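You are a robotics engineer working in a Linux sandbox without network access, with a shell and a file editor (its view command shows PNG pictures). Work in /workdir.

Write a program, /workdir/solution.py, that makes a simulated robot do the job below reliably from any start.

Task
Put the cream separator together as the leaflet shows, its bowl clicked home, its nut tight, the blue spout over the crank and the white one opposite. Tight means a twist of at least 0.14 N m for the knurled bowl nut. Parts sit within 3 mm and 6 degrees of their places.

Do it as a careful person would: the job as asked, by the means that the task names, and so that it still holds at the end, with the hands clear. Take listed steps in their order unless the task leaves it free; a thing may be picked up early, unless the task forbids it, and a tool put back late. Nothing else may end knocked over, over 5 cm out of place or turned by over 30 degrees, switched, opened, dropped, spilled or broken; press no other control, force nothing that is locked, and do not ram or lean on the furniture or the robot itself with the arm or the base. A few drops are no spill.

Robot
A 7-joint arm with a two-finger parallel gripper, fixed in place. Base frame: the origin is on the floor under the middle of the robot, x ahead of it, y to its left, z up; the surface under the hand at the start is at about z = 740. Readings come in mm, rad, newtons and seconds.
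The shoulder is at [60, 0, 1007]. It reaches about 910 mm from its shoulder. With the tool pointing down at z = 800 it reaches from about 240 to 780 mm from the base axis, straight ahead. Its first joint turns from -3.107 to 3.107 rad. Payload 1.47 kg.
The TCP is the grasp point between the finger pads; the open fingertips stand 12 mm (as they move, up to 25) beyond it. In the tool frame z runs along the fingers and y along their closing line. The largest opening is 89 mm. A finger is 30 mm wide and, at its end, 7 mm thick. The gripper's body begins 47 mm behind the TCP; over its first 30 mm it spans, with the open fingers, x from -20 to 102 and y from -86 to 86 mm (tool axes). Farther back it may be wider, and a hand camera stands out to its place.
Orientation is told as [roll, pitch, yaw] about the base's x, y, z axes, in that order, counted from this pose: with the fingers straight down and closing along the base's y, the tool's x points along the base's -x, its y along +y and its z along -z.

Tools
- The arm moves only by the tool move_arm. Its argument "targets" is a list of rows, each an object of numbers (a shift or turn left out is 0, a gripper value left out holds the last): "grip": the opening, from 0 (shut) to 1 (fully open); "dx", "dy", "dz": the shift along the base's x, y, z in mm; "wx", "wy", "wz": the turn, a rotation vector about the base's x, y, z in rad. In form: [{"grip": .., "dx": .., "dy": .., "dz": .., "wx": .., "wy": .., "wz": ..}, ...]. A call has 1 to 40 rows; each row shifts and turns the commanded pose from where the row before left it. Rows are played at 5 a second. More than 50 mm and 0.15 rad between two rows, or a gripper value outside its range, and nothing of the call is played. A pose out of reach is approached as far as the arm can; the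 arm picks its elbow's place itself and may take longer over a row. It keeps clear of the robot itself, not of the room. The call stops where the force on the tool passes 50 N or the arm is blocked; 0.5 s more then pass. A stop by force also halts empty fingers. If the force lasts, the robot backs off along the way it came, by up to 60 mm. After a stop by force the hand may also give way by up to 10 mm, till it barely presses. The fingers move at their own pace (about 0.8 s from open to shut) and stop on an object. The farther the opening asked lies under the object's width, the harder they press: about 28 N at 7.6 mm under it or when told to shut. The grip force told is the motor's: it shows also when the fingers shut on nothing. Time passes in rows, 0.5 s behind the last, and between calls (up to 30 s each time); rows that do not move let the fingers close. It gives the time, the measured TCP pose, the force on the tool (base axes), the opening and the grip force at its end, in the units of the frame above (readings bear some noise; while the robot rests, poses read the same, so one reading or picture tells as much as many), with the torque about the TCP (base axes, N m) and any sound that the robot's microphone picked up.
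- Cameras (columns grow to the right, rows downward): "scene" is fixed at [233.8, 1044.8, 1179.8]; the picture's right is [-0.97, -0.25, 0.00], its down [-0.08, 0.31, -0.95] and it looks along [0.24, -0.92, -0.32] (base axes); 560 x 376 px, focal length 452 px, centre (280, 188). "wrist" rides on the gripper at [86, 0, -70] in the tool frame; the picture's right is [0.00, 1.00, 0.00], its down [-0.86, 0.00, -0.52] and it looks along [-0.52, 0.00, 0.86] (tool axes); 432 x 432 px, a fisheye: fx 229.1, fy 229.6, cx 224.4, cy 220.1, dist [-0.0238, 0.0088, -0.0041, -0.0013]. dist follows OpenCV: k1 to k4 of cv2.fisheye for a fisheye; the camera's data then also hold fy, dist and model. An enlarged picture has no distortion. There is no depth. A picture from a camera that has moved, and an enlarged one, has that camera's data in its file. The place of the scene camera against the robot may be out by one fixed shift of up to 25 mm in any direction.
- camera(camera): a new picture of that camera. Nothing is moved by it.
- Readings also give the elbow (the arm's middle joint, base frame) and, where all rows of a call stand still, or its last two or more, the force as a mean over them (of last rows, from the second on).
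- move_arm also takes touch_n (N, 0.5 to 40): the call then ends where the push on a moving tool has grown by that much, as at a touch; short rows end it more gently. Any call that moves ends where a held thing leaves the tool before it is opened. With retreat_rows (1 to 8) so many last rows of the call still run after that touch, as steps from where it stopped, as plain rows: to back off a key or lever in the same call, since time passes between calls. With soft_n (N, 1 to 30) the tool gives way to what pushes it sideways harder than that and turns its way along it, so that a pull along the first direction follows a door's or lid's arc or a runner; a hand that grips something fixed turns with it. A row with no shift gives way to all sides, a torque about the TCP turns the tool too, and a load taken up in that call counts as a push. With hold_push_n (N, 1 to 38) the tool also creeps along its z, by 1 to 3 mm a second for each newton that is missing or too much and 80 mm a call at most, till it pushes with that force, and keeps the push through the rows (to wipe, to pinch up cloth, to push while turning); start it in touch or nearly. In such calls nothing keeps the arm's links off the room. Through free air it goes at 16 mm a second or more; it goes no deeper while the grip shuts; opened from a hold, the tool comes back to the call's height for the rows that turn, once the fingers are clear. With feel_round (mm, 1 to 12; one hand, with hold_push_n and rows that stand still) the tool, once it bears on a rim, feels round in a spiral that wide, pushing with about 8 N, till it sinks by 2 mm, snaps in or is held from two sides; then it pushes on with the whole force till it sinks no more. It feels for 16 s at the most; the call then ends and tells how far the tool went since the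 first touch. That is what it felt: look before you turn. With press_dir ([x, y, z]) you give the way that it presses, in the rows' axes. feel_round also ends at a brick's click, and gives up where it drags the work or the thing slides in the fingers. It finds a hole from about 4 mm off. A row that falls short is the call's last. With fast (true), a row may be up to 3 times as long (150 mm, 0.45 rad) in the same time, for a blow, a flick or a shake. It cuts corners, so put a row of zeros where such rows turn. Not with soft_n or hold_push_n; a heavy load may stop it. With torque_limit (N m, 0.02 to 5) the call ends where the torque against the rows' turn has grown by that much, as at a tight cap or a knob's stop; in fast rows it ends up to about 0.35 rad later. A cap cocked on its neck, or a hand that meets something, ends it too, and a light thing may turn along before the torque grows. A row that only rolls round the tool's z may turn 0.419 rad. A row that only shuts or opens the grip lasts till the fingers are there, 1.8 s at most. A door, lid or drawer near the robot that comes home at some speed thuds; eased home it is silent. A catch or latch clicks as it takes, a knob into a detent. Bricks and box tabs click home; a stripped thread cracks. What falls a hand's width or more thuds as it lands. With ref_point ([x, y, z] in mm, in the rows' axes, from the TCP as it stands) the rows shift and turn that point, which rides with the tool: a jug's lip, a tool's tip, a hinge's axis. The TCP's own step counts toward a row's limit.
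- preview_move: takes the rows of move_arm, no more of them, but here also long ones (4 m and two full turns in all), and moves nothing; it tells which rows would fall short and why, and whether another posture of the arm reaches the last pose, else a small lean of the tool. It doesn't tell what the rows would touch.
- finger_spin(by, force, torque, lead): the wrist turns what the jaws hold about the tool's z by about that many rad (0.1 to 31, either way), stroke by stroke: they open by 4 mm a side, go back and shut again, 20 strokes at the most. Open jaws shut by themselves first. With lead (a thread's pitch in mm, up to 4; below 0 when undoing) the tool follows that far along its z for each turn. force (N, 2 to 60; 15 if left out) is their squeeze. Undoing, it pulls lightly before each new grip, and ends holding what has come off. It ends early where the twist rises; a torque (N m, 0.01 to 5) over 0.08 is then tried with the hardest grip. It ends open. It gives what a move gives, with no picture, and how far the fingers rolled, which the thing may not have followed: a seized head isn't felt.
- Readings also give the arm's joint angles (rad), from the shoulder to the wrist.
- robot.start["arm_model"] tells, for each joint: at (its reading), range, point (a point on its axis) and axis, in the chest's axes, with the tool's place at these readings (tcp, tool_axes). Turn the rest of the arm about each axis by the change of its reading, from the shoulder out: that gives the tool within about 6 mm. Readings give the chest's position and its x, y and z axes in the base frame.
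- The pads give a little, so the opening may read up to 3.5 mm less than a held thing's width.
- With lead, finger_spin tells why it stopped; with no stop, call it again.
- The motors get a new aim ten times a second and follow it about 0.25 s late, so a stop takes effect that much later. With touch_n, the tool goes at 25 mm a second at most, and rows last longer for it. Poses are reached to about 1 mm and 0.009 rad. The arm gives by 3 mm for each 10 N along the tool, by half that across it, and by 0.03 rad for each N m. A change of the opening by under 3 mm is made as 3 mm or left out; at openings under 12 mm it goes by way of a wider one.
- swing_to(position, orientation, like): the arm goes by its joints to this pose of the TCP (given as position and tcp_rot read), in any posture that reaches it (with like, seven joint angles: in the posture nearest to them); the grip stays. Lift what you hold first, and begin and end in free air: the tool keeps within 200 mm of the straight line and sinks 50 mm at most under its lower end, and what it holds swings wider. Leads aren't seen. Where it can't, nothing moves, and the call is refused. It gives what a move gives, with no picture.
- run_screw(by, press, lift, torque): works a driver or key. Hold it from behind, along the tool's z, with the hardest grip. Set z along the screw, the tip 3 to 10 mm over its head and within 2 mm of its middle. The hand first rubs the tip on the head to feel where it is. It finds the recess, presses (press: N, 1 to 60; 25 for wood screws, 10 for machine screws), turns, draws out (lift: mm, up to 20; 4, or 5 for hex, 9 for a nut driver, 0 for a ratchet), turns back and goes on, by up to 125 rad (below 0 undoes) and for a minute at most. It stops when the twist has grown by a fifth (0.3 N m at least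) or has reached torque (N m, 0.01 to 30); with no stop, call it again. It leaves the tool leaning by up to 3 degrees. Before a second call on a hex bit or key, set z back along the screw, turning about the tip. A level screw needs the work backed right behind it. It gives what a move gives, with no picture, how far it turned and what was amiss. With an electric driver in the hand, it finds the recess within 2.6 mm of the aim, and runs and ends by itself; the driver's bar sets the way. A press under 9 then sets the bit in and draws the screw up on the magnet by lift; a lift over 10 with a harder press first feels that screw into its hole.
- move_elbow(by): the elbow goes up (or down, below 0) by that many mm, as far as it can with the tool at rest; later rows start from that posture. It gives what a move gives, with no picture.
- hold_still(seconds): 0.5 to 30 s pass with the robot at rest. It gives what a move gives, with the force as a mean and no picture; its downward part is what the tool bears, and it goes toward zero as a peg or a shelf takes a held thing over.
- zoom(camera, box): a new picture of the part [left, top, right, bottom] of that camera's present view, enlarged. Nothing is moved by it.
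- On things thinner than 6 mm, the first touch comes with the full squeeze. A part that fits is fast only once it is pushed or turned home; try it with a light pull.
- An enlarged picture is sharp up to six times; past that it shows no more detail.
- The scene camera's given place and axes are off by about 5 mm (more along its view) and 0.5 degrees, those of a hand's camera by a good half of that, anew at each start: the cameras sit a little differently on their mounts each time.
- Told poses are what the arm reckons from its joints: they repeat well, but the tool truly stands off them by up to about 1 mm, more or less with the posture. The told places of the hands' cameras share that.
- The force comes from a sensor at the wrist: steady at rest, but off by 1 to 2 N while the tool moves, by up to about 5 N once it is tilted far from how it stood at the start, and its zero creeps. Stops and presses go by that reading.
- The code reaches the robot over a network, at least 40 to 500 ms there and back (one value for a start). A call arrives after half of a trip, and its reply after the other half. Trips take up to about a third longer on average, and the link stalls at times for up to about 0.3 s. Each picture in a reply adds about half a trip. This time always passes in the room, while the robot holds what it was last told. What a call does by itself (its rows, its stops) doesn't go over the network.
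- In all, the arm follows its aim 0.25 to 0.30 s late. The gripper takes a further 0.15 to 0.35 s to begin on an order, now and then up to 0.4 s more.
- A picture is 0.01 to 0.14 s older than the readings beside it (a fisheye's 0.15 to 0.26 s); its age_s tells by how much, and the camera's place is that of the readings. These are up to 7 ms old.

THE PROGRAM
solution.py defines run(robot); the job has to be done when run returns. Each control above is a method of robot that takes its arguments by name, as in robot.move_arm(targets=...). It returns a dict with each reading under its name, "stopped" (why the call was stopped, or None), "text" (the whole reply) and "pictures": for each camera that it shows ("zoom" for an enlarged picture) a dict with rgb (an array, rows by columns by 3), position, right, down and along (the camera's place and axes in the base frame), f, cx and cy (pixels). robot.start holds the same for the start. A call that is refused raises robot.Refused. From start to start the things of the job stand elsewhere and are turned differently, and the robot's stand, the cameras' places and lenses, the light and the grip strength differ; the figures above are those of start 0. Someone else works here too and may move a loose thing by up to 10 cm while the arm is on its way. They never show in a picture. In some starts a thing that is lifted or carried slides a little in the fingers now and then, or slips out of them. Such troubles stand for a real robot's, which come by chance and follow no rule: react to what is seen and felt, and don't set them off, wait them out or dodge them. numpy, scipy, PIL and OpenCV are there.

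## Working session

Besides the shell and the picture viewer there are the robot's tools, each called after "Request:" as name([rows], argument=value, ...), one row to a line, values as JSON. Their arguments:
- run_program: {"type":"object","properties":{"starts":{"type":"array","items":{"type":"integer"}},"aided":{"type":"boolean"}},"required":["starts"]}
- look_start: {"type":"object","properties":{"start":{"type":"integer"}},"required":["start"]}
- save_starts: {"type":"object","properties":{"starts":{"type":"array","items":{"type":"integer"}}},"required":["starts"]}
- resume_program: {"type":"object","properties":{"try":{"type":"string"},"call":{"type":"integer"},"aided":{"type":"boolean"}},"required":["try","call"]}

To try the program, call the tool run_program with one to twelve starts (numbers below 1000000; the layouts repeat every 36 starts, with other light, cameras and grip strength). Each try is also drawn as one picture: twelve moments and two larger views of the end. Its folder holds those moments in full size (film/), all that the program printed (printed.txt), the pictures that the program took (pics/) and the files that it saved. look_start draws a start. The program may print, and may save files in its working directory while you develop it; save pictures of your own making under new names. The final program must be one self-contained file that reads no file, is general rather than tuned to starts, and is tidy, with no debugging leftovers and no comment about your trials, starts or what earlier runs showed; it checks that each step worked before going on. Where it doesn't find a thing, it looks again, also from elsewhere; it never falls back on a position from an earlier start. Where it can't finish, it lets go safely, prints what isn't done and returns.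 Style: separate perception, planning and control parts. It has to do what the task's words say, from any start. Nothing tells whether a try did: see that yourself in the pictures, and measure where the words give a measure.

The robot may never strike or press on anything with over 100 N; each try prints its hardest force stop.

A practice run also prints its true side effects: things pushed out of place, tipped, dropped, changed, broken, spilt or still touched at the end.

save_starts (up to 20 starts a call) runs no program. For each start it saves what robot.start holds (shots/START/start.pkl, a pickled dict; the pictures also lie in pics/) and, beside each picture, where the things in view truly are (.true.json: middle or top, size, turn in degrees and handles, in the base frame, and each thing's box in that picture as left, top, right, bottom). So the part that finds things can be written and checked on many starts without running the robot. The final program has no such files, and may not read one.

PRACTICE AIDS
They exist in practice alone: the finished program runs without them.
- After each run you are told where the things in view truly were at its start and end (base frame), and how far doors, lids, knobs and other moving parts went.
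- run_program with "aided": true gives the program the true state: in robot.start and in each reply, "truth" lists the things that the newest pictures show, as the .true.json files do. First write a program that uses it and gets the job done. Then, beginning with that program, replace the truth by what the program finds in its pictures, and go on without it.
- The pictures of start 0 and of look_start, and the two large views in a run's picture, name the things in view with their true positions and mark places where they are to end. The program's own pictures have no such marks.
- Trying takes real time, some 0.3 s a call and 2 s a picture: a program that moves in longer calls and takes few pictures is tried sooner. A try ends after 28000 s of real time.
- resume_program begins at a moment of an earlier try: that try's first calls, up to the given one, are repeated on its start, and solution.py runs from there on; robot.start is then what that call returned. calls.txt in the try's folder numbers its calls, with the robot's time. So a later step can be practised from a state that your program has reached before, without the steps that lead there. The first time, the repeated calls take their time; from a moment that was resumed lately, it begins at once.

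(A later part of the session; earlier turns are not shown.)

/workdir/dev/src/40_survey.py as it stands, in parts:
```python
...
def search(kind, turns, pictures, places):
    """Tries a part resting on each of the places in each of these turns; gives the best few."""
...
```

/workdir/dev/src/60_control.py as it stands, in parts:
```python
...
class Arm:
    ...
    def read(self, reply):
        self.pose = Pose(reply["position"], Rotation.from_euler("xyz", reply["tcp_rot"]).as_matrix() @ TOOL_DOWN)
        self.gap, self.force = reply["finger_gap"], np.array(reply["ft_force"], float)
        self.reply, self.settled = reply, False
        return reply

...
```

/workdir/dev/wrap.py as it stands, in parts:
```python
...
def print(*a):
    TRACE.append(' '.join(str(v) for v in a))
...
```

```bash
cd /workdir; cat dev/src/30_vision.py
```

```text
# ======================================================================== perception: pictures and fits

MOUNT = Pose([86.0, 0.0, -70.0], Rotation.from_matrix(
    np.array([[0, 1, 0], [-0.8555, 0, -0.5178], [-0.5178, 0, 0.8555]]).T).as_matrix())


def finger_reach(gap):
    """How far the fingertips stand beyond the TCP; they swing forward as they shut."""
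    return math.sqrt(55.0 ** 2 - (gap / 2 - 9.0) ** 2) - 30.0


def sample(image, uv, method=cv2.INTER_LINEAR):
    flat = np.clip(uv.reshape(-1, 2), -9, 9999)
    block = np.zeros((len(flat) // 256 + 1, 256, 2), np.float32)
    block.reshape(-1, 2)[:len(flat)] = flat
    values = cv2.remap(image, block, None, method, borderMode=cv2.BORDER_REPLICATE)
    return values.reshape(-1, *image.shape[2:])[:len(flat)].reshape(uv.shape[:-1] + image.shape[2:])


def ramp(values, low, high):
    return np.clip((values - low) / (high - low), 0, 1)


class Rig:
    """What is known of the wrist camera: the fixed offset of its told poses from the arm's,
    how it really sits on its mount, and how the table's wood looks to it."""

    def __init__(self):
        self.offset = np.zeros(6)
        self.seat = Pose([0, 0, 0])
        self.woods = []

    def mount_pose(self, told):
        return Pose(told.p - self.offset[:3], turn(-self.offset[3:]) @ told.R)


class Picture:
    """An undistorted picture of the wrist camera (whose x is right, y down and z along)."""

    def __init__(self, data, rig, tool, gap):
        self.rgb, self.rig, self.gap = np.asarray(data["rgb"]), rig, gap
        self.f, self.centre = data["f"], np.array([data["cx"], data["cy"]]) - 0.5
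        axes = np.array([data["right"], data["down"], data["along"]], float).T
        self.told = Pose(data["position"], Rotation.from_matrix(axes).as_matrix())
        expected = tool @ MOUNT
        self.offset = np.r_[self.told.p - expected.p, turn_vector(self.told.R @ expected.R.T)]
        self.place()
        self.tone = cv2.GaussianBlur(np.sqrt(self.rgb.astype(np.float32) + 8), (0, 0), 0.9)
        self.cache, self.heeded = {}, np.ones(self.rgb.shape[:2], np.float32)

    def without(self, outlines):
        """A copy in which no edge or colour is heeded where it shows one of these things (each a set of points)."""
        other = copy.copy(self)
        other.cache, other.heeded = {}, self.heeded.copy()
        for points in outlines:
            if self.shows(points).any():
                hull = cv2.convexHull(np.int32(np.clip(self.project(points), -9999, 9999)))
                cv2.fillConvexPoly(other.heeded, hull, 0)
        other.heeded = cv2.erode(other.heeded, np.ones((9, 9)))
        return other

    def place(self):
        """Sets the camera's and the tool's pose by the rig's present calibration."""
        mount = self.rig.mount_pose(self.told)
        self.camera, self.tool = mount @ self.rig.seat, mount @ MOUNT.inverse()

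    def project(self, points, camera=None):
        camera = camera or self.camera
        local = (points - camera.p) @ camera.R
        return self.centre + self.f * local[..., :2] / np.maximum(local[..., 2:], 1e-3)

    def normals(self, points, tangents):
        along = unit(self.project(points + 0.1 * tangents) - self.project(points))
        return np.stack([-along[..., 1], along[..., 0]], -1)

    def scale(self, point):
        """Pixels for each mm at this place."""
        return self.f / max((point - self.camera.p) @ self.camera.axis, 1.0)

    def finger_depths(self):
        """For each pixel, how far along the view a finger is met."""
        if "fingers" not in self.cache:
            rows, columns = np.mgrid[:self.rgb.shape[0]:2, :self.rgb.shape[1]:2]
            camera = self.tool.inverse() @ self.camera
            rays = np.dstack([(np.dstack([columns, rows]) - self.centre) / self.f, np.ones(rows.shape)]) @ camera.R.T
            tip, half, depths = finger_reach(self.gap), self.gap / 2, np.full(rows.shape, 1e4, np.float32)
            for side in (-1, 1):
                for outer, end in ((half + 9, tip + 0.5), (half + 24, tip - 30)):
                    a = (np.array([-16, side * (half - 0.3), -60]) - camera.p) / (rays + 1e-9)
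                    b = (np.array([16, side * outer, end]) - camera.p) / (rays + 1e-9)
                    enter = np.minimum(a, b).max(-1)
                    depths = np.where(enter < np.maximum(a, b).min(-1), np.minimum(enter, depths), depths)
            depths = cv2.resize(cv2.erode(depths.astype(np.float32), np.ones((2, 2))), self.rgb.shape[1::-1],
                                interpolation=cv2.INTER_NEAREST)
            self.cache["fingers"] = np.pad(depths[4:-4, 4:-4], 4)
        return self.cache["fingers"]

    def shows(self, points):
        """Which points lie inside the picture and not behind a finger."""
        depth = (points - self.camera.p) @ self.camera.axis
        return (depth > 10) & (depth < sample(self.finger_depths(), self.project(points), cv2.INTER_NEAREST))

    def probe(self, image, points, shifts):
        """An image's values at the points (columns) under each of the shifts (rows), and which are in view."""
        own, moved = np.float32((points - self.camera.p) @ self.camera.R), np.float32(shifts @ self.camera.R)
        x, y, depth = (np.add.outer(moved[:, k], own[:, k]) for k in range(3))
        scale = np.float32(self.f) / np.maximum(depth, np.float32(10))
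        u, v = x * scale + np.float32(self.centre[0]), y * scale + np.float32(self.centre[1])
        seen = (depth > 10) & (depth < cv2.remap(self.finger_depths(), u, v, cv2.INTER_NEAREST))
        return cv2.remap(image, u, v, cv2.INTER_LINEAR), seen

    def grain(self, blur):
        """Where thin edges lie and how they run (as cos and sin of twice their normal's angle)."""
        blur = round(max(blur, 1.0) * 2) / 2
        if "edges" not in self.cache:
            gx, gy = cv2.Sobel(self.tone, -1, 1, 0) / 8, cv2.Sobel(self.tone, -1, 0, 1) / 8
            field = np.dstack([(gx * gx - gy * gy).sum(2), (2 * gx * gy).sum(2)])
            power = np.linalg.norm(field, axis=2) + 1e-9
            ridge = (power / cv2.dilate(power, np.ones((3, 3)))) ** 2
            self.cache["edges"] = field * (self.heeded * ridge / (power + 0.15 ** 2))[..., None]
        if blur not in self.cache:
            self.cache[blur] = cv2.GaussianBlur(self.cache["edges"], (0, 0), blur) * (1.6 * blur)
        return self.cache[blur]

    def tints(self):
        """Each pixel's log ratios red/green and blue/green, and its log brightness."""
        if "tints" not in self.cache:
            light = np.log(cv2.GaussianBlur(self.rgb.astype(np.float32), (0, 0), 1.0) + 6)
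            self.cache["tints"] = np.dstack([light[..., 0] - light[..., 1], light[..., 2] - light[..., 1],
                                             light.max(2)])
        return self.cache["tints"]

    def colour(self, name):
        """How well each pixel goes with a named colour (0 to 1), judged against the table's wood."""
        if name not in self.cache:
            red, blue, light = np.moveaxis(self.tints() - np.median(self.rig.woods, axis=0), 2, 0)
            neutral = ramp(blue - red, 0.08, 0.2) * ramp(blue - red, 1.0, 0.75)
            rules = {
                "steel": lambda: neutral * ramp(light, -1.9, -1.5),
                "white": lambda: neutral * ramp(light, -0.35, -0.1),
                "black": lambda: ramp(light, -0.7, -1.1) * ramp(blue - red, -0.2, 0.0),
                "blue": lambda: ramp(blue - red, 0.7, 1.0),
                "brass": lambda: ramp(blue, -0.35, -0.6) * ramp(red + 0.8 * blue, 0.2, 0.0),
                "amber": lambda: ramp(blue - red, -0.35, -0.6),
                "orange": lambda: ramp(red, 0.3, 0.5) * ramp(blue, -0.05, -0.2) * ramp(red + 0.8 * blue, -0.1, 0.1),
                "red": lambda: ramp(red, 0.2, 0.4) * ramp(blue, -0.15, 0.05),
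                "wood": lambda: ramp(blue - red, 0.2, 0.1) * ramp(np.abs(red + 0.8 * blue), 0.2, 0.1),
            }
            self.cache[name] = np.float32(self.heeded * rules[name]())
        return self.cache[name]

    def nearest_edges(self, points, tangents, spread):
        """For each model point: the likeliest edge point across it, the normal, and how clear that edge is."""
        uv, normal = self.project(points), self.normals(points, tangents)
        along = normal[:, ::-1] * [1, -1]
        steps = np.arange(-int(2.5 * spread + 3), int(2.5 * spread + 3) + 1)
        line = uv[:, None] + steps[:, None] * normal[:, None]
        tone = sum(sample(self.tone, line + k * along[:, None]) for k in (-2, 0, 2)) / 3
        slope = np.linalg.norm(tone[:, 2:] - tone[:, :-2], axis=2) / 2
        middle = slope[:, 1:-1]
        worth = ((middle >= slope[:, :-2]) & (middle > slope[:, 2:])) * middle / (middle + 0.15)
        worth = worth * np.exp(-0.5 * (steps[2:-2] / spread) ** 2)
        best = worth.argmax(1)
        a, b, c = (slope[np.arange(len(best)), best + k] for k in range(3))
        offset = steps[best + 2] + np.clip(0.5 * (a - c) / np.minimum(a - 2 * b + c, -1e-6), -0.5, 0.5)
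        return uv + offset[:, None] * normal, normal, (worth.max(1) > 0) * b ** 2 / (b ** 2 + 0.1 ** 2)


def edge_model(shape, pose, picture, step):
    """The edges of a part at this pose that its own body does not hide, in the base frame."""
    points, tangents = shape.edges(pose.inverse().apply(picture.camera.p), step)
    return pose.apply(points), tangents @ pose.R.T


def match(shape, pose, shifts, pictures, tolerance):
    """For each shift of the pose: how well the part's edges and its colours agree with the pictures,
    and how many pictures' worth of it is in view."""
    edge, colour, edge_count, colour_count = np.zeros((4, len(shifts)))
    for picture in pictures:
        if not picture.shows(pose.apply([0, 0, shape.height / 2]) + shifts).any() and len(pictures) > 1:
            continue
        points, tangents = edge_model(shape, pose, picture, max(3.0, 2.5 * tolerance))
        if len(points) < 10:
            continue
        nx, ny = np.float32(picture.normals(points, tangents).T)
        grain, seen = picture.probe(picture.grain(tolerance * picture.scale(pose.p)), points, shifts)
        agreement = np.clip(grain[..., 0] * (nx * nx - ny * ny) + grain[..., 1] * 2 * nx * ny, -1, 1)
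        edge += (agreement * seen).mean(1)
        edge_count += seen.mean(1)
        patches = shape.surface() if is_fallen(pose) else shape.patches(pose.inverse().apply(picture.camera.p))
        for name, spots in patches.items():
            likeness, seen = picture.probe(picture.colour(name), pose.apply(spots), shifts)
            colour += (likeness * seen).mean(1) / len(patches)
            colour_count += seen.mean(1) / len(patches)
    colour = np.where(colour_count > 0.05, colour / np.maximum(colour_count, 0.05), 0.5)
    return edge / np.maximum(edge_count, 0.8), colour, edge_count


def contrast(shape, pose, pictures):
    """How much more the colour of a plain part shows just inside its outline than just outside it."""
    step, count = 0.0, 0.0
    for picture in pictures:
        if picture.shows(pose.apply([[0, 0, 0], [0, 0, shape.height]])).any():
            points, _ = shape.edges(pose.inverse().apply(picture.camera.p), 3.0)
            sides = np.array([pose.apply(points * [scale, scale, 1]) for scale in (0.75, 1.25)])
            inside, outside = sample(picture.colour(max(filter(None, shape.colours))), picture.project(sides))
            share = picture.shows(sides).all(0) / max(len(points), 1)
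            step, count = step + (inside - outside) @ share, count + share.sum()
    return step / max(count, 0.8)


def square(reach, step):
    """Horizontal shifts on a grid."""
    line = np.arange(-reach, reach + step / 2, step)
    return np.stack(np.meshgrid(line, line, [0.0]), -1).reshape(-1, 3)


def best_shift(shape, pose, shifts, pictures, tolerance):
    """The best of the shifted poses, and its score."""
    edge, colour, _ = match(shape, pose, shifts, pictures, tolerance)
    score = edge * (0.25 + 0.75 * colour)
    return pose.shifted(shifts[score.argmax()]), float(score.max())


def solve_edges(residuals, weights, x, slack, scale):
    """One robust step for parameters x that are expected within their slack of zero."""
    free = np.flatnonzero(slack)
    r = residuals(x)
    jacobian = np.array([(residuals(x + np.eye(len(x))[k] * slack[k] * 1e-3) - r) * 1e3 for k in free]).T
    step = np.zeros(len(free))
    for _ in range(6):
        w = weights / (1 + ((r + jacobian @ step) / scale) ** 2) / (2 * scale) ** 2
        step = -np.linalg.solve(jacobian.T @ (jacobian * w[:, None]) + np.eye(len(free)),
                                jacobian.T @ (w * r) + x[free] / slack[free])
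    x = x.copy()
    x[free] += step * slack[free]
    return x


def observe(shape, pose, picture, spread):
    """Model points (in the part's frame) with the picture's edges that are nearest to them."""
    points, tangents = edge_model(shape, pose, picture, 1.5)
    seen = picture.shows(points)
    points, tangents = points[seen], tangents[seen]
    return (pose.inverse().apply(points),) + picture.nearest_edges(points, tangents, spread)


def fit(shape, pose, pictures, slack, reach=1.5):
    """Refines a pose on the pictures' edges. Slack holds how far it may be off (three shifts, three turns about
    its own axes); reach is how far edges are looked for. Gives the pose and the share of the edges that were found."""
    slack, pivot = np.array(slack, float), pose.apply([0, 0, shape.height / 2])

    def moved(x):
        rotation = turn(pose.R @ x[3:])
        return Pose(pivot + x[:3] + rotation @ (pose.p - pivot), rotation @ pose.R)

    def residuals(x):
        at = moved(x)
        return np.concatenate([((picture.project(at.apply(local)) - found) * normal).sum(1)
                               for picture, (local, found, normal, _) in zip(pictures, seen)])

    x = np.zeros(6)
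    widest = max(reach * np.median([picture.scale(pivot) for picture in pictures]), 2.0)
    for spread in np.geomspace(widest, 1.5, 5):
        seen = [observe(shape, moved(x), picture, spread) for picture in pictures]
        weights = np.concatenate([entry[3] for entry in seen])
        if len(weights) < 20:
            return pose, 0.0
        x = solve_edges(residuals, weights, x, slack, 0.5 * spread)
    return moved(x), float(np.mean(weights * np.exp(-0.5 * (residuals(x) / 1.3) ** 2)))


def calibrate(rig, shape, pose, pictures):
    """Finds how the camera sits on its mount from pictures of one upright thing, taken from several sides.
    Gives that thing's pose and the share of its edges that were found."""
    rig.offset = np.mean([picture.offset for picture in pictures], axis=0)
    mounts = [rig.mount_pose(picture.told) for picture in pictures]
    slack = np.r_[20, 20, 0, 3, 3, 3, [0.005] * 3, [0.12] * (3 * len(pictures))]

    def cameras(x):
        seat = Pose(x[3:6], turn(x[6:9]))
        return [(mount @ seat).shifted(x[9 + 3 * k:12 + 3 * k]) for k, mount in enumerate(mounts)]

    def residuals(x):
        return np.concatenate([((picture.project(pose.apply(local) + x[:3], camera) - found) * normal).sum(1)
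                               for picture, camera, (local, found, normal, _) in zip(pictures, cameras(x), seen)])

    x = np.zeros(len(slack))
    seen = []
    for picture in pictures:
        picture.place()
        starts = [best_shift(shape, pose.shifted(UP * rise), square(16, 1.0), [picture], 0.7)[0]
                  for rise in range(-15, 16, 3)]
        alone, _ = max((fit(shape, start, [picture], [5, 5, 5, 0, 0, 0]) for start in starts), key=lambda entry: entry[1])
        seen.append(observe(shape, alone, picture, 1.5))
    for spread in (12, 4, 2, 1.5, 1.5):
        weights = np.concatenate([entry[3] for entry in seen])
        x = solve_edges(residuals, weights, x, slack, 0.5 * spread)
        if spread < 4:
            for picture, camera in zip(pictures, cameras(x)):
                picture.camera = camera
            seen = [observe(shape, pose.shifted(x[:3]), picture, spread) for picture in pictures]
    weights = np.concatenate([entry[3] for entry in seen])
    rig.seat = Pose(x[3:6], turn(x[6:9]))
    return pose.shifted(x[:3]), float(np.mean(weights * np.exp(-0.5 * (residuals(x) / 1.3) ** 2)))
```

```bash
cd /workdir; ls runs | tail -12; grep -n -E "GRASP|LOST|'g': 49|SLID|HELD" runs/063*/trace.txt | cut -c1-260 | head -60
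```

```text
058_start42
058_start43
059_start39
060_start19
061_start19
062_start44
062_start45
062_start46
062_start47
062_start48
062_start49
063_start46
1:! LOST disc [607.8 217.7 939.3] [] call 158
10:GRASP disc FlatGrasp heading 0.18 (out 0.43) tip 0.75 side 0
16:GRASP disc FallenGrasp heading 0.26 (out 0.43) tip 1.08 side 1
31:HELD disc d [ 0.08 -0.82  0.4 ] w [-0.01 -0.65 -0.01] share 0.93 world [528.9  216.09 812.94] tilt 178.9 yaw 0.1
43:! LOST disc [460.32 -24.11 766.18] ['set_on', 'lower_onto', 'target_on'] call 192
51:GRASP disc FlatGrasp heading -0.03 (out -0.03) tip 0.55 side 0
63: #208 move_ {'d': [0.0, 0.0, 0.0], 'g': 49.0} t385 [476.0, -11.5, 766.7] F [-5.2, 0.6, 14.9] T [-0.15, 0.12, -0.09] gap 54.1 17.8 mean force: [-4.6, 1.17, 14.65]
66:! LOST disc [475.4 -11.9 781.1] ['set_on', 'pick_up', 'shift', 'move', 'check_hold'] call 210
74:GRASP disc FlatGrasp heading -0.78 (out -0.03) tip 0.55 side 0
85:! LOST disc [475.98 -11.01 740.  ] ['set_on', 'pick_up', 'reach_round', 'see'] call 224
93:GRASP disc FlatGrasp heading -0.25 (out -0.25) tip 0.55 side 0
105: #240 move_ {'d': [0.0, 0.0, 0.0], 'g': 49.0} t433 [422.8, -92.9, 766.8] F [-3.2, 1.6, 14.9] T [-0.1, 0.02, -0.04] gap 53.6 14.3 mean force: [-3.58, 2.68, 15.08]
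108:! LOST disc [421.9 -92.9 783.3] ['set_on', 'pick_up', 'shift', 'move', 'check_hold'] call 242
116:GRASP disc FlatGrasp heading -1.02 (out -0.27) tip 0.55 side 0
128: #258 move_ {'d': [0.0, 0.0, 0.0], 'g': 49.0} t461 [420.5, -96.6, 766.8] F [-5.5, 3.5, 19.6] T [-0.1, 0.17, -0.03] gap 53.3 17.4 mean force: [-5.17, 3.44, 19.07]
133:HELD disc d [ 0.67 -1.41 -0.05] w [ 0.61 -0.25 -1.03] share 0.91 world [418.8  -97.37 798.84] tilt 0.2 yaw 1.2
138:HELD disc d [0.01 0.04 0.  ] w [0.   0.09 0.  ] share 0.95 world [629.89 -49.78 961.06] tilt 0.2 yaw 54.0
141:HELD disc d [ 0.02 -0.   -0.05] w [-0.01 -0.09 -0.01] share 0.94 world [630.55 -50.09 919.42] tilt 0.2 yaw 54.0
144:HELD disc d [-0.   -0.    0.01] w [-0.   -0.01 -0.  ] share 0.94 world [629.12 -49.81 919.68] tilt 0.3 yaw 54.5
147:HELD disc d [-0.01  0.    0.  ] w [-0. -0. -0.] share 0.94 world [630.76 -50.02 918.57] tilt 0.2 yaw 54.5
```

```bash
cd /workdir; sed -n '51,66p;93,108p;116,133p' runs/063*/trace.txt | cut -c1-250; ls runs | grep -E "^05[01]|^043"; grep -h -n -E "'g': (4[4-9]|50)\." -A3 runs/05*/trace.txt runs/06[0-2]*/trace.txt | grep -v picture | cut -c1-220 | grep -E "gap 5[2-6]|gap 4" | head -70
```

```text
GRASP disc FlatGrasp heading -0.03 (out -0.03) tip 0.55 side 0
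 #199 swing {} t372 [475.8, -11.9, 999.3] F [0.4, 1.0, -0.8] T [-0.09, -0.02, -0.09] gap 88.4 0.1 
 #200 move_ {'d': [0.0, 0.0, 0.0], 'g': 60.0} t374 [475.8, -11.8, 999.3] F [0.3, 1.1, -0.7] T [-0.1, -0.01, -0.08] gap 60.3 0.1 mean force: [0.34, 1.04, -0.7]
 #201 move_ {'d': [0.0, 0.0, -166.2]} t376 [476.0, -12.8, 832.9] F [0.4, 1.0, -1.1] T [-0.1, -0.04, -0.1] gap 60.3 0.0 
 #202 picture 8
SEE disc [475.56 -11.06 740.  ] tilt 0.0 yaw 0.0 moved [-0.44  0.94  0.  ] share 0.92
 #203 move_ {'d': [-0.4, 0.9, -43.0]} t378 [475.7, -10.9, 790.3] F [0.0, 0.9, -0.7] T [-0.09, -0.06, -0.08] gap 60.3 0.0 
 #204 move_ {'touch_n': 4, 'd': [0.0, 0.0, -24.0]} t380 [475.8, -11.4, 766.5] F [0.1, 1.1, -0.6] T [-0.12, -0.04, -0.09] gap 60.3 0.0 
 #205 picture 9
SEE disc [475.52 -11.25 740.  ] tilt 0.0 yaw 0.0 moved [-0.03 -0.19  0.  ] share 0.87
 #206 move_ {'touch_n': 2, 'd': [0.0, 0.0, -6.0]} t381 [475.3, -11.4, 765.5] F [0.0, 1.1, -0.3] T [-0.1, -0.04, -0.09] gap 60.3 0.0 stopped in row 2: TOUCH
 #207 move_ {'d': [0.0, 0.0, -6.0]} t383 [476.4, -11.7, 765.8] F [-2.8, 0.9, 12.8] T [-0.11, 0.04, -0.1] gap 59.3 3.7 
 #208 move_ {'d': [0.0, 0.0, 0.0], 'g': 49.0} t385 [476.0, -11.5, 766.7] F [-5.2, 0.6, 14.9] T [-0.15, 0.12, -0.09] gap 54.1 17.8 mean force: [-4.6, 1.17, 14.65]
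 #209 move_ {'d': [0.0, 0.0, 6.0]} t386 [476.6, -11.6, 768.9] F [0.6, -0.7, 4.3] T [0.01, -0.03, -0.09] gap 52.0 14.0 
 #210 move_ {'touch_n': 15, 'd': [0.0, 0.0, 25.0]} t387 [475.4, -11.9, 781.1] F [0.1, 1.1, -1.2] T [-0.13, -0.07, -0.1] gap 49.7 0.2 stopped in row 4: the held thing left the tool; the commanded pose is now the measured one
! LOST disc [475.4 -11.9 781.1] ['set_on', 'pick_up', 'shift', 'move', 'check_hold'] call 210
GRASP disc FlatGrasp heading -0.25 (out -0.25) tip 0.55 side 0
 #231 swing {} t419 [421.6, -92.9, 999.6] F [0.1, 1.4, -0.2] T [-0.14, -0.01, -0.11] gap 88.9 0.0 
 #232 move_ {'d': [0.0, 0.0, 0.0], 'g': 60.0} t421 [421.7, -92.8, 999.6] F [0.1, 1.7, -0.6] T [-0.18, -0.03, -0.14] gap 60.1 0.1 mean force: [0.15, 1.55, -0.56]
 #233 move_ {'d': [0.0, 0.0, -166.0]} t422 [421.7, -93.1, 834.3] F [0.0, 1.5, -0.5] T [-0.17, -0.04, -0.12] gap 60.1 0.0 
 #234 picture 16
SEE disc [422.27 -92.69 740.  ] tilt 0.0 yaw 0.0 moved [0.27 0.31 0.  ] share 0.88
 #235 move_ {'d': [0.3, 0.3, -43.0]} t424 [422.0, -92.4, 790.2] F [-0.2, 1.6, -0.9] T [-0.18, -0.09, -0.13] gap 60.1 0.1 
 #236 move_ {'touch_n': 4, 'd': [0.0, 0.0, -24.0]} t426 [422.1, -92.8, 766.9] F [0.0, 1.5, -0.6] T [-0.16, -0.05, -0.11] gap 60.1 0.0 
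 #237 picture 17
SEE disc [422.13 -92.49 740.  ] tilt 0.0 yaw 0.0 moved [-0.14  0.2   0.  ] share 0.90
 #238 move_ {'touch_n': 2, 'd': [0.0, 0.0, -6.0]} t427 [421.8, -92.7, 765.8] F [0.0, 1.4, -0.1] T [-0.15, -0.04, -0.11] gap 60.1 0.0 stopped in row 3: TOUCH
 #239 move_ {'d': [0.0, 0.0, -6.0]} t430 [422.9, -93.3, 765.8] F [-2.4, 2.2, 12.8] T [-0.07, 0.03, -0.23] gap 57.7 3.3 
 #240 move_ {'d': [0.0, 0.0, 0.0], 'g': 49.0} t433 [422.8, -92.9, 766.8] F [-3.2, 1.6, 14.9] T [-0.1, 0.02, -0.04] gap 53.6 14.3 mean force: [-3.58, 2.68, 15.08]
 #241 move_ {'d': [0.0, 0.0, 6.0]} t434 [422.8, -92.8, 767.8] F [0.1, 2.5, 4.8] T [-0.29, 0.0, -0.1] gap 52.8 14.1 
 #242 move_ {'touch_n': 15, 'd': [0.0, 0.0, 25.0]} t435 [421.9, -92.9, 783.3] F [0.0, 1.6, -0.5] T [-0.18, -0.05, -0.13] gap 48.9 0.1 stopped in row 4: the held thing left the tool; the commanded pose is now the measured one
! LOST disc [421.9 -92.9 783.3] ['set_on', 'pick_up', 'shift', 'move', 'check_hold'] call 242
GRASP disc FlatGrasp heading -1.02 (out -0.27) tip 0.55 side 0
 #249 swing {} t448 [418.6, -98.2, 999.5] F [-0.3, 1.5, 0.4] T [-0.13, -0.02, -0.06] gap 88.9 0.0 
 #250 move_ {'d': [0.0, 0.0, 0.0], 'g': 60.0} t450 [418.7, -98.4, 999.6] F [-0.3, 1.4, 0.5] T [-0.12, -0.02, -0.06] gap 60.1 0.1 mean force: [-0.39, 1.51, 0.41]
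 #251 move_ {'d': [0.0, 0.0, -166.0]} t452 [418.5, -97.4, 833.3] F [-0.5, 1.6, 0.4] T [-0.12, -0.04, -0.05] gap 60.1 0.1 
 #252 picture 20
SEE disc [419.25 -97.46 740.  ] tilt 0.0 yaw 0.0 moved [0.25 0.54 0.  ] share 0.86
 #253 move_ {'d': [0.3, 0.5, -43.0]} t454 [418.0, -96.9, 790.4] F [-1.0, 1.4, 0.3] T [-0.11, -0.09, -0.02] gap 60.1 0.2 
 #254 move_ {'touch_n': 4, 'd': [0.0, 0.0, -24.0]} t455 [418.6, -96.9, 766.2] F [-0.4, 1.7, 0.5] T [-0.14, -0.03, -0.06] gap 59.5 0.1 
 #255 picture 21
SEE disc [419.13 -97.36 740.  ] tilt 0.0 yaw 0.0 moved [-0.12  0.1   0.  ] share 0.85
 #256 move_ {'touch_n': 2, 'd': [0.0, 0.0, -6.0]} t457 [418.5, -96.6, 765.8] F [-0.7, 2.0, 1.2] T [-0.13, -0.03, -0.06] gap 60.1 0.2 stopped in row 3: TOUCH
 #257 move_ {'d': [0.0, 0.0, -6.0]} t459 [420.3, -96.8, 765.8] F [-5.0, 4.6, 18.2] T [-0.11, 0.25, -0.09] gap 59.3 7.4 
 #258 move_ {'d': [0.0, 0.0, 0.0], 'g': 49.0} t461 [420.5, -96.6, 766.8] F [-5.5, 3.5, 19.6] T [-0.1, 0.17, -0.03] gap 53.3 17.4 mean force: [-5.17, 3.44, 19.07]
 #259 move_ {'d': [0.0, 0.0, 6.0]} t462 [420.5, -96.8, 766.9] F [0.3, 2.9, 3.0] T [-0.13, -0.02, -0.06] gap 53.3 17.3 
 #260 move_ {'touch_n': 15, 'd': [0.0, 0.0, 25.0]} t464 [418.9, -97.4, 790.8] F [-0.5, 1.5, 0.2] T [-0.15, -0.04, -0.06] gap 53.3 17.2 
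 #261 move_ {'d': [0.0, 0.0, 35.0]} t464 [418.4, -96.7, 825.3] F [-0.3, 1.6, 0.2] T [-0.15, -0.02, -0.07] gap 53.3 17.0 
 #262 picture 22
HELD disc d [ 0.67 -1.41 -0.05] w [ 0.61 -0.25 -1.03] share 0.91 world [418.8  -97.37 798.84] tilt 0.2 yaw 1.2
043_start7
050_start0
050_start2
050_start3
050_start9
051_start9
542: #404 move_ {'d': [0.0, 0.0, 0.0], 'g': 45.0} t723 [564.0, 237.0, 1002.1] F [-0.3, 0.0, -0.2] T [0.02, -0.03, 0.02] gap 44.4 0.1 mean force: [-0.28, 0.07, -0.22]
543- #405 move_ {'d': [0.0, 0.0, -132.0]} t725 [564.3, 237.4, 869.7] F [-0.3, 0.0, 0.0] T [0.02, -0.03, 0.02] gap 44.4 0.1 
607: #450 move_ {'d': [0.0, 0.0, 0.0], 'g': 45.4} t802 [633.2, 235.7, 1007.8] F [-0.3, 0.2, 0.1] T [0.0, -0.01, 0.01] gap 45.5 0.0 mean force: [-0.29, 0.27, 0.05]
608- #451 move_ {'d': [156.0, 64.1, -170.5]} t805 [789.4, 299.7, 838.9] F [-0.3, 0.4, -0.2] T [-0.02, -0.03, 0.0] gap 45.5 0.1 
633: #471 move_ {'d': [0.0, 0.0, 0.0], 'g': 45.4} t843 [637.0, 225.6, 998.9] F [-0.3, 0.3, 0.2] T [-0.03, -0.01, 0.0] gap 46.0 0.0 mean force: [-0.31, 0.3, 0.15]
634- #472 move_ {'d': [155.8, 61.0, 0.0]} t845 [793.3, 287.6, 1000.5] F [-0.2, 0.5, 0.9] T [-0.07, 0.01, -0.01] gap 46.0 0.0 
635- #473 move_ {'d': [0.0, 0.0, -160.6]} t847 [793.3, 287.2, 837.9] F [-0.5, -0.1, -0.2] T [0.03, -0.05, 0.01] gap 46.0 0.1 
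666: #497 move_ {'d': [0.0, 0.0, 0.0], 'g': 45.4} t885 [530.9, 0.2, 1035.0] F [-0.4, 0.2, -0.4] T [0.0, -0.04, 0.02] gap 45.3 0.0 mean force: [-0.33, 0.25, -0.3]
667- #498 move_ {'d': [0.0, 0.0, -43.0]} t886 [529.8, 0.8, 992.4] F [-0.3, 0.1, -0.1] T [0.02, -0.04, 0.02] gap 45.5 0.0 
668- #499 move_ {'touch_n': 4, 'd': [0.0, 0.0, -23.0]} t888 [529.9, 0.9, 968.6] F [-0.3, 0.1, -0.4] T [0.02, -0.03, 0.02] gap 45.3 0.0 
669- #500 finge {'by': 25, 'force': 15, 'torque': 0.25, 'lead': 1.25} t956 [529.8, 0.2, 965.0] F [-0.2, 0.3, -0.2] T [-0.01, -0.01, 0.03] gap 47.1 0.0 mean force: [-0.28, 0.32, -0.33] | fingers rolled: 18.326 | strokes: 
610: #469 move_ {'d': [0.0, 0.0, 0.0], 'g': 45.0} t757 [645.0, 204.2, 1001.7] F [-0.7, 0.0, -0.1] T [0.01, -0.08, 0.02] gap 45.5 0.1 mean force: [-0.69, 0.16, 0.03]
611- #470 move_ {'d': [19.0, 6.7, 0.0]} t758 [663.9, 211.7, 1002.1] F [-0.4, 0.2, 0.4] T [-0.01, -0.06, 0.03] gap 45.5 0.1 
612- #471 move_ {'d': [0.0, 0.0, -132.3]} t760 [663.5, 211.0, 869.5] F [-0.4, 0.2, 0.2] T [-0.03, -0.03, 0.01] gap 45.2 0.1 
636: #489 move_ {'d': [0.0, 0.0, 0.0], 'g': 45.0} t789 [656.9, 168.7, 999.4] F [-2.7, 1.3, 0.1] T [-0.16, -0.33, -0.08] gap 45.2 0.1 mean force: [-2.57, 1.23, 0.2]
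637- #490 move_ {'d': [62.4, 17.7, 0.0]} t790 [719.0, 186.1, 999.3] F [-2.4, 1.0, 0.5] T [-0.11, -0.31, -0.06] gap 45.2 0.1 
638- #491 move_ {'d': [0.0, 0.0, -153.1]} t792 [719.0, 186.4, 845.4] F [-2.7, 1.1, 0.1] T [-0.14, -0.35, -0.07] gap 45.2 0.0 
718: #555 move_ {'d': [0.0, 0.0, 0.0], 'g': 45.0} t915 [396.1, 422.9, 993.5] F [-1.0, 0.0, 0.0] T [0.0, -0.12, 0.03] gap 44.7 0.1 mean force: [-1.0, -0.06, 0.01]
719- #556 move_ {'d': [71.1, 89.4, 0.0]} t917 [467.2, 511.3, 994.8] F [-0.9, -0.1, 0.0] T [0.02, -0.11, 0.02] gap 44.7 0.1 
720- #557 move_ {'d': [0.0, 0.0, -149.1]} t919 [467.3, 513.0, 845.3] F [-1.1, -0.1, 0.0] T [0.02, -0.12, 0.03] gap 44.7 0.1 
740: #572 move_ {'d': [0.0, 0.0, 0.0], 'g': 45.0} t942 [429.3, 393.4, 994.6] F [-0.9, -0.1, -0.1] T [0.02, -0.11, 0.02] gap 45.2 0.0 mean force: [-0.99, -0.1, -0.16]
741- #573 move_ {'d': [104.1, 110.8, -56.0]} t944 [533.9, 505.0, 939.3] F [-0.9, 0.1, -0.2] T [-0.01, -0.1, 0.01] gap 45.2 0.2 
742- #574 move_ {'d': [0.0, 0.0, -93.3]} t946 [534.0, 503.7, 845.1] F [-1.0, 0.0, -0.9] T [0.0, -0.14, 0.01] gap 45.2 0.0 
812: #624 move_ {'d': [0.0, 0.0, 0.0], 'g': 45.4} t1025 [508.8, 427.9, 1001.3] F [-0.9, 0.3, -0.4] T [-0.01, -0.07, -0.02] gap 45.2 0.1 mean force: [-0.82, 0.25, -0.32]
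813- #625 move_ {'d': [97.1, 92.6, -40.9]} t1027 [605.9, 521.1, 962.1] F [-1.1, 0.2, -0.3] T [-0.01, -0.11, -0.02] gap 45.2 0.1 
814- #626 move_ {'d': [0.0, 0.0, -122.7]} t1030 [605.7, 521.1, 838.1] F [-0.9, 0.3, -0.3] T [-0.03, -0.09, -0.02] gap 45.2 0.1 
839: #646 move_ {'d': [0.0, 0.0, 0.0], 'g': 45.4} t1060 [580.1, -0.5, 1034.9] F [-0.6, 0.1, -0.4] T [0.0, -0.05, 0.03] gap 45.2 0.1 mean force: [-0.64, 0.02, -0.35]
840- #647 move_ {'d': [0.0, 0.0, -43.0]} t1061 [580.1, -0.0, 991.6] F [-0.6, 0.1, -0.2] T [0.01, -0.05, 0.02] gap 45.2 0.0 
841- #648 move_ {'touch_n': 4, 'd': [0.0, 0.0, -23.0]} t1063 [580.3, -0.2, 968.6] F [-0.7, 0.0, -0.2] T [0.01, -0.08, 0.03] gap 45.2 0.1 
842- #649 finge {'by': 25, 'force': 15, 'torque': 0.25, 'lead': 1.25} t1128 [580.0, -0.4, 965.0] F [-0.8, -0.3, -0.4] T [0.05, -0.09, 0.03] gap 47.3 0.0 mean force: [-0.8, -0.21, -0.32] | fingers rolled: 18.5 | strokes: 
331: #250 move_ {'d': [0.0, 0.0, 0.0], 'g': 49.0} t469 [547.9, 414.1, 774.4] F [-2.5, -2.9, 10.6] T [-0.04, 0.14, 0.03] gap 54.8 16.1 mean force: [-2.69, -2.85, 10.61]
333- #252 move_ {'touch_n': 15, 'd': [0.0, 0.0, 25.0]} t472 [547.3, 413.4, 782.3] F [-0.3, -0.6, 0.2] T [0.08, -0.05, 0.0] gap 48.8 0.1 stopped in row 3: the held thing left the tool; the commanded pose is now the measur
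356: #270 move_ {'d': [0.0, 0.0, 0.0], 'g': 49.0} t510 [549.4, 415.5, 774.5] F [-1.2, -0.9, 9.3] T [-0.2, 0.2, 0.01] gap 54.0 17.6 mean force: [-1.71, -1.25, 9.18]
381: #290 move_ {'d': [0.0, 0.0, 0.0], 'g': 49.0} t550 [549.8, 415.0, 774.6] F [-2.8, -2.9, 9.9] T [-0.14, 0.14, 0.01] gap 53.3 15.2 mean force: [-2.71, -2.8, 9.59]
406: #310 move_ {'d': [0.0, 0.0, 0.0], 'g': 49.0} t590 [548.1, 413.6, 774.3] F [-2.4, -2.3, 10.4] T [-0.16, 0.14, 0.09] gap 54.4 15.5 mean force: [-2.79, -2.36, 10.37]
432: #331 move_ {'d': [0.0, 0.0, 0.0], 'g': 49.0} t631 [550.2, 415.6, 774.5] F [-2.3, -3.1, 10.1] T [-0.12, 0.22, 0.01] gap 53.6 18.0 mean force: [-2.39, -3.16, 10.22]
434- #333 move_ {'touch_n': 15, 'd': [0.0, 0.0, 25.0]} t635 [548.9, 414.2, 787.0] F [-0.1, -0.2, -0.1] T [0.0, -0.01, -0.01] gap 49.2 0.0 stopped in row 3: the held thing left the tool; the commanded pose is now the meas
457: #351 move_ {'d': [0.0, 0.0, 0.0], 'g': 49.0} t668 [550.1, 413.5, 774.6] F [-1.6, -1.0, 9.3] T [-0.17, 0.16, -0.03] gap 52.9 17.2 mean force: [-2.41, -1.4, 9.51]
458- #352 move_ {'d': [0.0, 0.0, 6.0]} t669 [550.1, 413.4, 774.7] F [0.3, 0.0, 2.5] T [-0.03, 0.01, 0.0] gap 52.9 17.0 
459- #353 move_ {'touch_n': 15, 'd': [0.0, 0.0, 25.0]} t670 [549.2, 412.7, 787.9] F [0.0, -0.4, 0.1] T [0.04, 0.0, -0.01] gap 48.8 0.0 stopped in row 4: the held thing left the tool; the commanded pose is now the measure
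11: #227 move_ {'d': [0.0, 0.0, 0.0], 'g': 49.0} t465 [547.8, 415.8, 774.4] F [-3.1, -1.5, 17.2] T [-0.32, 0.3, -0.04] gap 54.8 16.4 mean force: [-3.6, -1.97, 16.83]
12- #228 move_ {'d': [0.0, 0.0, 12.0]} t468 [547.5, 414.4, 778.7] F [0.8, 0.3, 3.1] T [0.06, 0.04, -0.01] gap 49.2 0.0 
13- #229 move_ {'d': [0.0, 0.0, 25.0]} t469 [545.9, 412.7, 785.7] F [-0.1, -0.7, -0.1] T [0.09, -0.02, 0.0] gap 46.6 0.1 stopped in row 3: the held thing left the tool; the commanded pose is now the measured one
14- #230 move_ {'d': [0.0, 0.0, 30.0]} t470 [545.6, 412.6, 816.0] F [-0.5, -0.7, 0.0] T [0.1, -0.08, 0.0] gap 49.6 0.1 
57: #265 move_ {'d': [0.0, 0.0, 0.0], 'g': 49.0} t538 [552.3, 418.0, 774.2] F [-2.1, -1.2, 23.3] T [-0.38, 0.3, -0.01] gap 54.4 16.3 mean force: [-2.75, -1.41, 23.42]
58- #266 move_ {'d': [0.0, 0.0, 18.0]} t541 [550.1, 415.3, 779.1] F [0.0, -0.5, 5.4] T [-0.01, 0.0, -0.01] gap 47.7 3.1 
59- #267 move_ {'d': [0.0, 0.0, 25.0]} t543 [548.5, 414.6, 780.1] F [0.1, -0.5, -0.2] T [0.05, 0.01, 0.01] gap 48.8 0.0 stopped in row 1: the held thing left the tool; the commanded pose is now the measured one
60- #268 move_ {'d': [0.0, 0.0, 30.0]} t545 [548.9, 415.1, 810.2] F [0.0, -0.4, -0.2] T [0.04, 0.0, 0.01] gap 48.8 0.1 
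103: #303 move_ {'d': [0.0, 0.0, 0.0], 'g': 49.0} t606 [552.7, 416.8, 779.2] F [-2.6, -2.2, 10.1] T [-0.13, 0.16, 0.0] gap 52.9 14.7 mean force: [-2.49, -2.4, 9.94]
104- #304 move_ {'d': [0.0, 0.0, 6.0]} t607 [552.0, 415.9, 779.0] F [0.3, 0.2, 2.1] T [0.03, 0.03, 0.03] gap 52.9 14.6 
105- #305 move_ {'d': [0.0, 0.0, 25.0]} t609 [552.2, 415.2, 802.9] F [-0.4, -0.4, -0.2] T [0.02, -0.06, 0.02] gap 52.9 14.5 
106- #306 move_ {'d': [0.0, 0.0, 30.0]} t610 [552.2, 415.9, 832.9] F [0.0, -0.4, 0.2] T [0.03, 0.0, 0.03] gap 52.9 14.8 
126: #322 move_ {'d': [0.0, 0.0, 0.0], 'g': 49.0} t637 [545.7, 418.8, 778.2] F [0.7, -2.9, 9.3] T [-0.12, 0.17, 0.1] gap 53.3 17.7 mean force: [-0.25, -3.03, 9.13]
127- #323 move_ {'d': [0.0, 0.0, 6.0]} t638 [544.6, 418.0, 778.5] F [2.7, -1.2, 1.6] T [0.05, 0.04, 0.14] gap 53.3 18.3 
128- #324 move_ {'d': [0.0, 0.0, 25.0]} t640 [543.2, 418.6, 802.4] F [0.2, -0.6, 0.1] T [0.04, 0.02, 0.05] gap 53.3 18.0 
129- #325 move_ {'d': [0.0, 0.0, 30.0]} t642 [542.9, 417.8, 831.7] F [0.6, -0.8, 0.0] T [0.05, 0.06, 0.06] gap 53.3 18.4 
173- #361 move_ {'d': [0.0, 0.0, 12.0]} t708 [551.6, 422.2, 804.2] F [0.6, 1.3, 3.0] T [0.05, 0.08, -0.05] gap 49.2 0.4 
174- #362 move_ {'d': [0.0, 0.0, 25.0]} t710 [551.0, 421.4, 825.7] F [-0.2, -0.3, 0.1] T [0.03, -0.03, 0.0] gap 49.2 0.1 
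175- #363 move_ {'d': [0.0, 0.0, 30.0]} t712 [550.8, 420.9, 854.8] F [-0.6, -0.3, -0.1] T [0.02, -0.07, -0.01] gap 49.2 0.0 
219- #399 move_ {'d': [0.0, 0.0, 18.0]} t771 [556.2, 422.5, 803.0] F [0.5, -0.5, 1.6] T [-0.07, 0.02, 0.02] gap 49.2 0.0 
220- #400 move_ {'d': [0.0, 0.0, 25.0]} t773 [556.2, 421.8, 826.9] F [-0.2, -0.2, -0.3] T [0.01, -0.02, -0.01] gap 48.8 0.1 
221- #401 move_ {'d': [0.0, 0.0, 30.0]} t774 [556.6, 421.5, 857.4] F [-0.2, 0.0, -0.3] T [-0.01, -0.02, 0.0] gap 48.8 0.1 
264: #436 move_ {'d': [0.0, 0.0, 0.0], 'g': 49.0} t831 [562.6, 424.6, 794.1] F [-0.3, 2.6, 2.0] T [0.02, 0.09, -0.09] gap 49.2 0.4 mean force: [-0.42, 1.33, 3.28]
265- #437 move_ {'d': [0.0, 0.0, 6.0]} t832 [562.1, 422.9, 799.6] F [-0.2, -0.3, -0.4] T [0.06, 0.0, 0.0] gap 48.8 0.1 
266- #438 move_ {'d': [0.0, 0.0, 25.0]} t834 [562.6, 423.3, 825.1] F [-0.4, 0.0, -0.1] T [-0.01, -0.03, -0.02] gap 48.8 0.1 
267- #439 move_ {'d': [0.0, 0.0, 30.0]} t835 [562.1, 423.4, 853.5] F [-0.3, 0.0, -0.5] T [0.01, -0.01, -0.01] gap 48.8 0.2 
287: #455 move_ {'d': [0.0, 0.0, 0.0], 'g': 49.0} t860 [559.2, 415.5, 795.7] F [0.2, 1.3, 4.0] T [0.11, 0.16, -0.02] gap 49.2 0.6 mean force: [0.21, 1.45, 4.33]
288- #456 move_ {'d': [0.0, 0.0, 6.0]} t862 [558.8, 413.6, 798.6] F [0.1, -0.4, -0.1] T [0.01, 0.06, 0.04] gap 49.2 0.0 
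289- #457 move_ {'d': [0.0, 0.0, 25.0]} t864 [558.7, 413.7, 823.7] F [0.1, -0.1, -0.5] T [0.02, 0.04, 0.04] gap 49.2 0.1 
290- #458 move_ {'d': [0.0, 0.0, 30.0]} t865 [558.2, 414.0, 854.1] F [-0.1, -0.1, -0.3] T [0.0, 0.03, 0.02] gap 49.2 0.0 
```

```bash
cd /workdir; cat > /tmp/flat.py <<'E'
import glob,re
for f in sorted(glob.glob('runs/0[56]*/trace.txt')):
    L=open(f).read().split('\n')
    for i,l in enumerate(L):
        if l.startswith('GRASP disc FlatGrasp'):
            seg=[]
            for m in L[i+1:i+30]:
                if m.startswith('GRASP'): break
                seg.append(m)
            g=[k for k,m in enumerate(seg) if "'g': 49.0" in m]
            if not g: continue
            k=g[0]
            def b(m):
                r=re.search(r"\[([-\d.]+), ([-\d.]+), ([-\d.]+)\] F \[([-\d.]+), ([-\d.]+), ([-\d.]+)\].*gap ([\d.]+) ([\d.]+)",m)
                return 'z%s F%s g%s/%s'%(r[3],r[6],r[7],r[8]) if r else m[:30]
            print(f.split('/')[1], l[21:], '|', ' | '.join(b(m) for m in seg[k-2:k+3]))
E
python3 /tmp/flat.py
```

```text
063_start46 heading -0.03 (out -0.03) tip 0.55 side 0 | z765.5 F-0.3 g60.3/0.0 | z765.8 F12.8 g59.3/3.7 | z766.7 F14.9 g54.1/17.8 | z768.9 F4.3 g52.0/14.0 | z781.1 F-1.2 g49.7/0.2
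063_start46 heading -0.25 (out -0.25) tip 0.55 side 0 | z765.8 F-0.1 g60.1/0.0 | z765.8 F12.8 g57.7/3.3 | z766.8 F14.9 g53.6/14.3 | z767.8 F4.8 g52.8/14.1 | z783.3 F-0.5 g48.9/0.1
063_start46 heading -1.02 (out -0.27) tip 0.55 side 0 | z765.8 F1.2 g60.1/0.2 | z765.8 F18.2 g59.3/7.4 | z766.8 F19.6 g53.3/17.4 | z766.9 F3.0 g53.3/17.3 | z790.8 F0.2 g53.3/17.2
```

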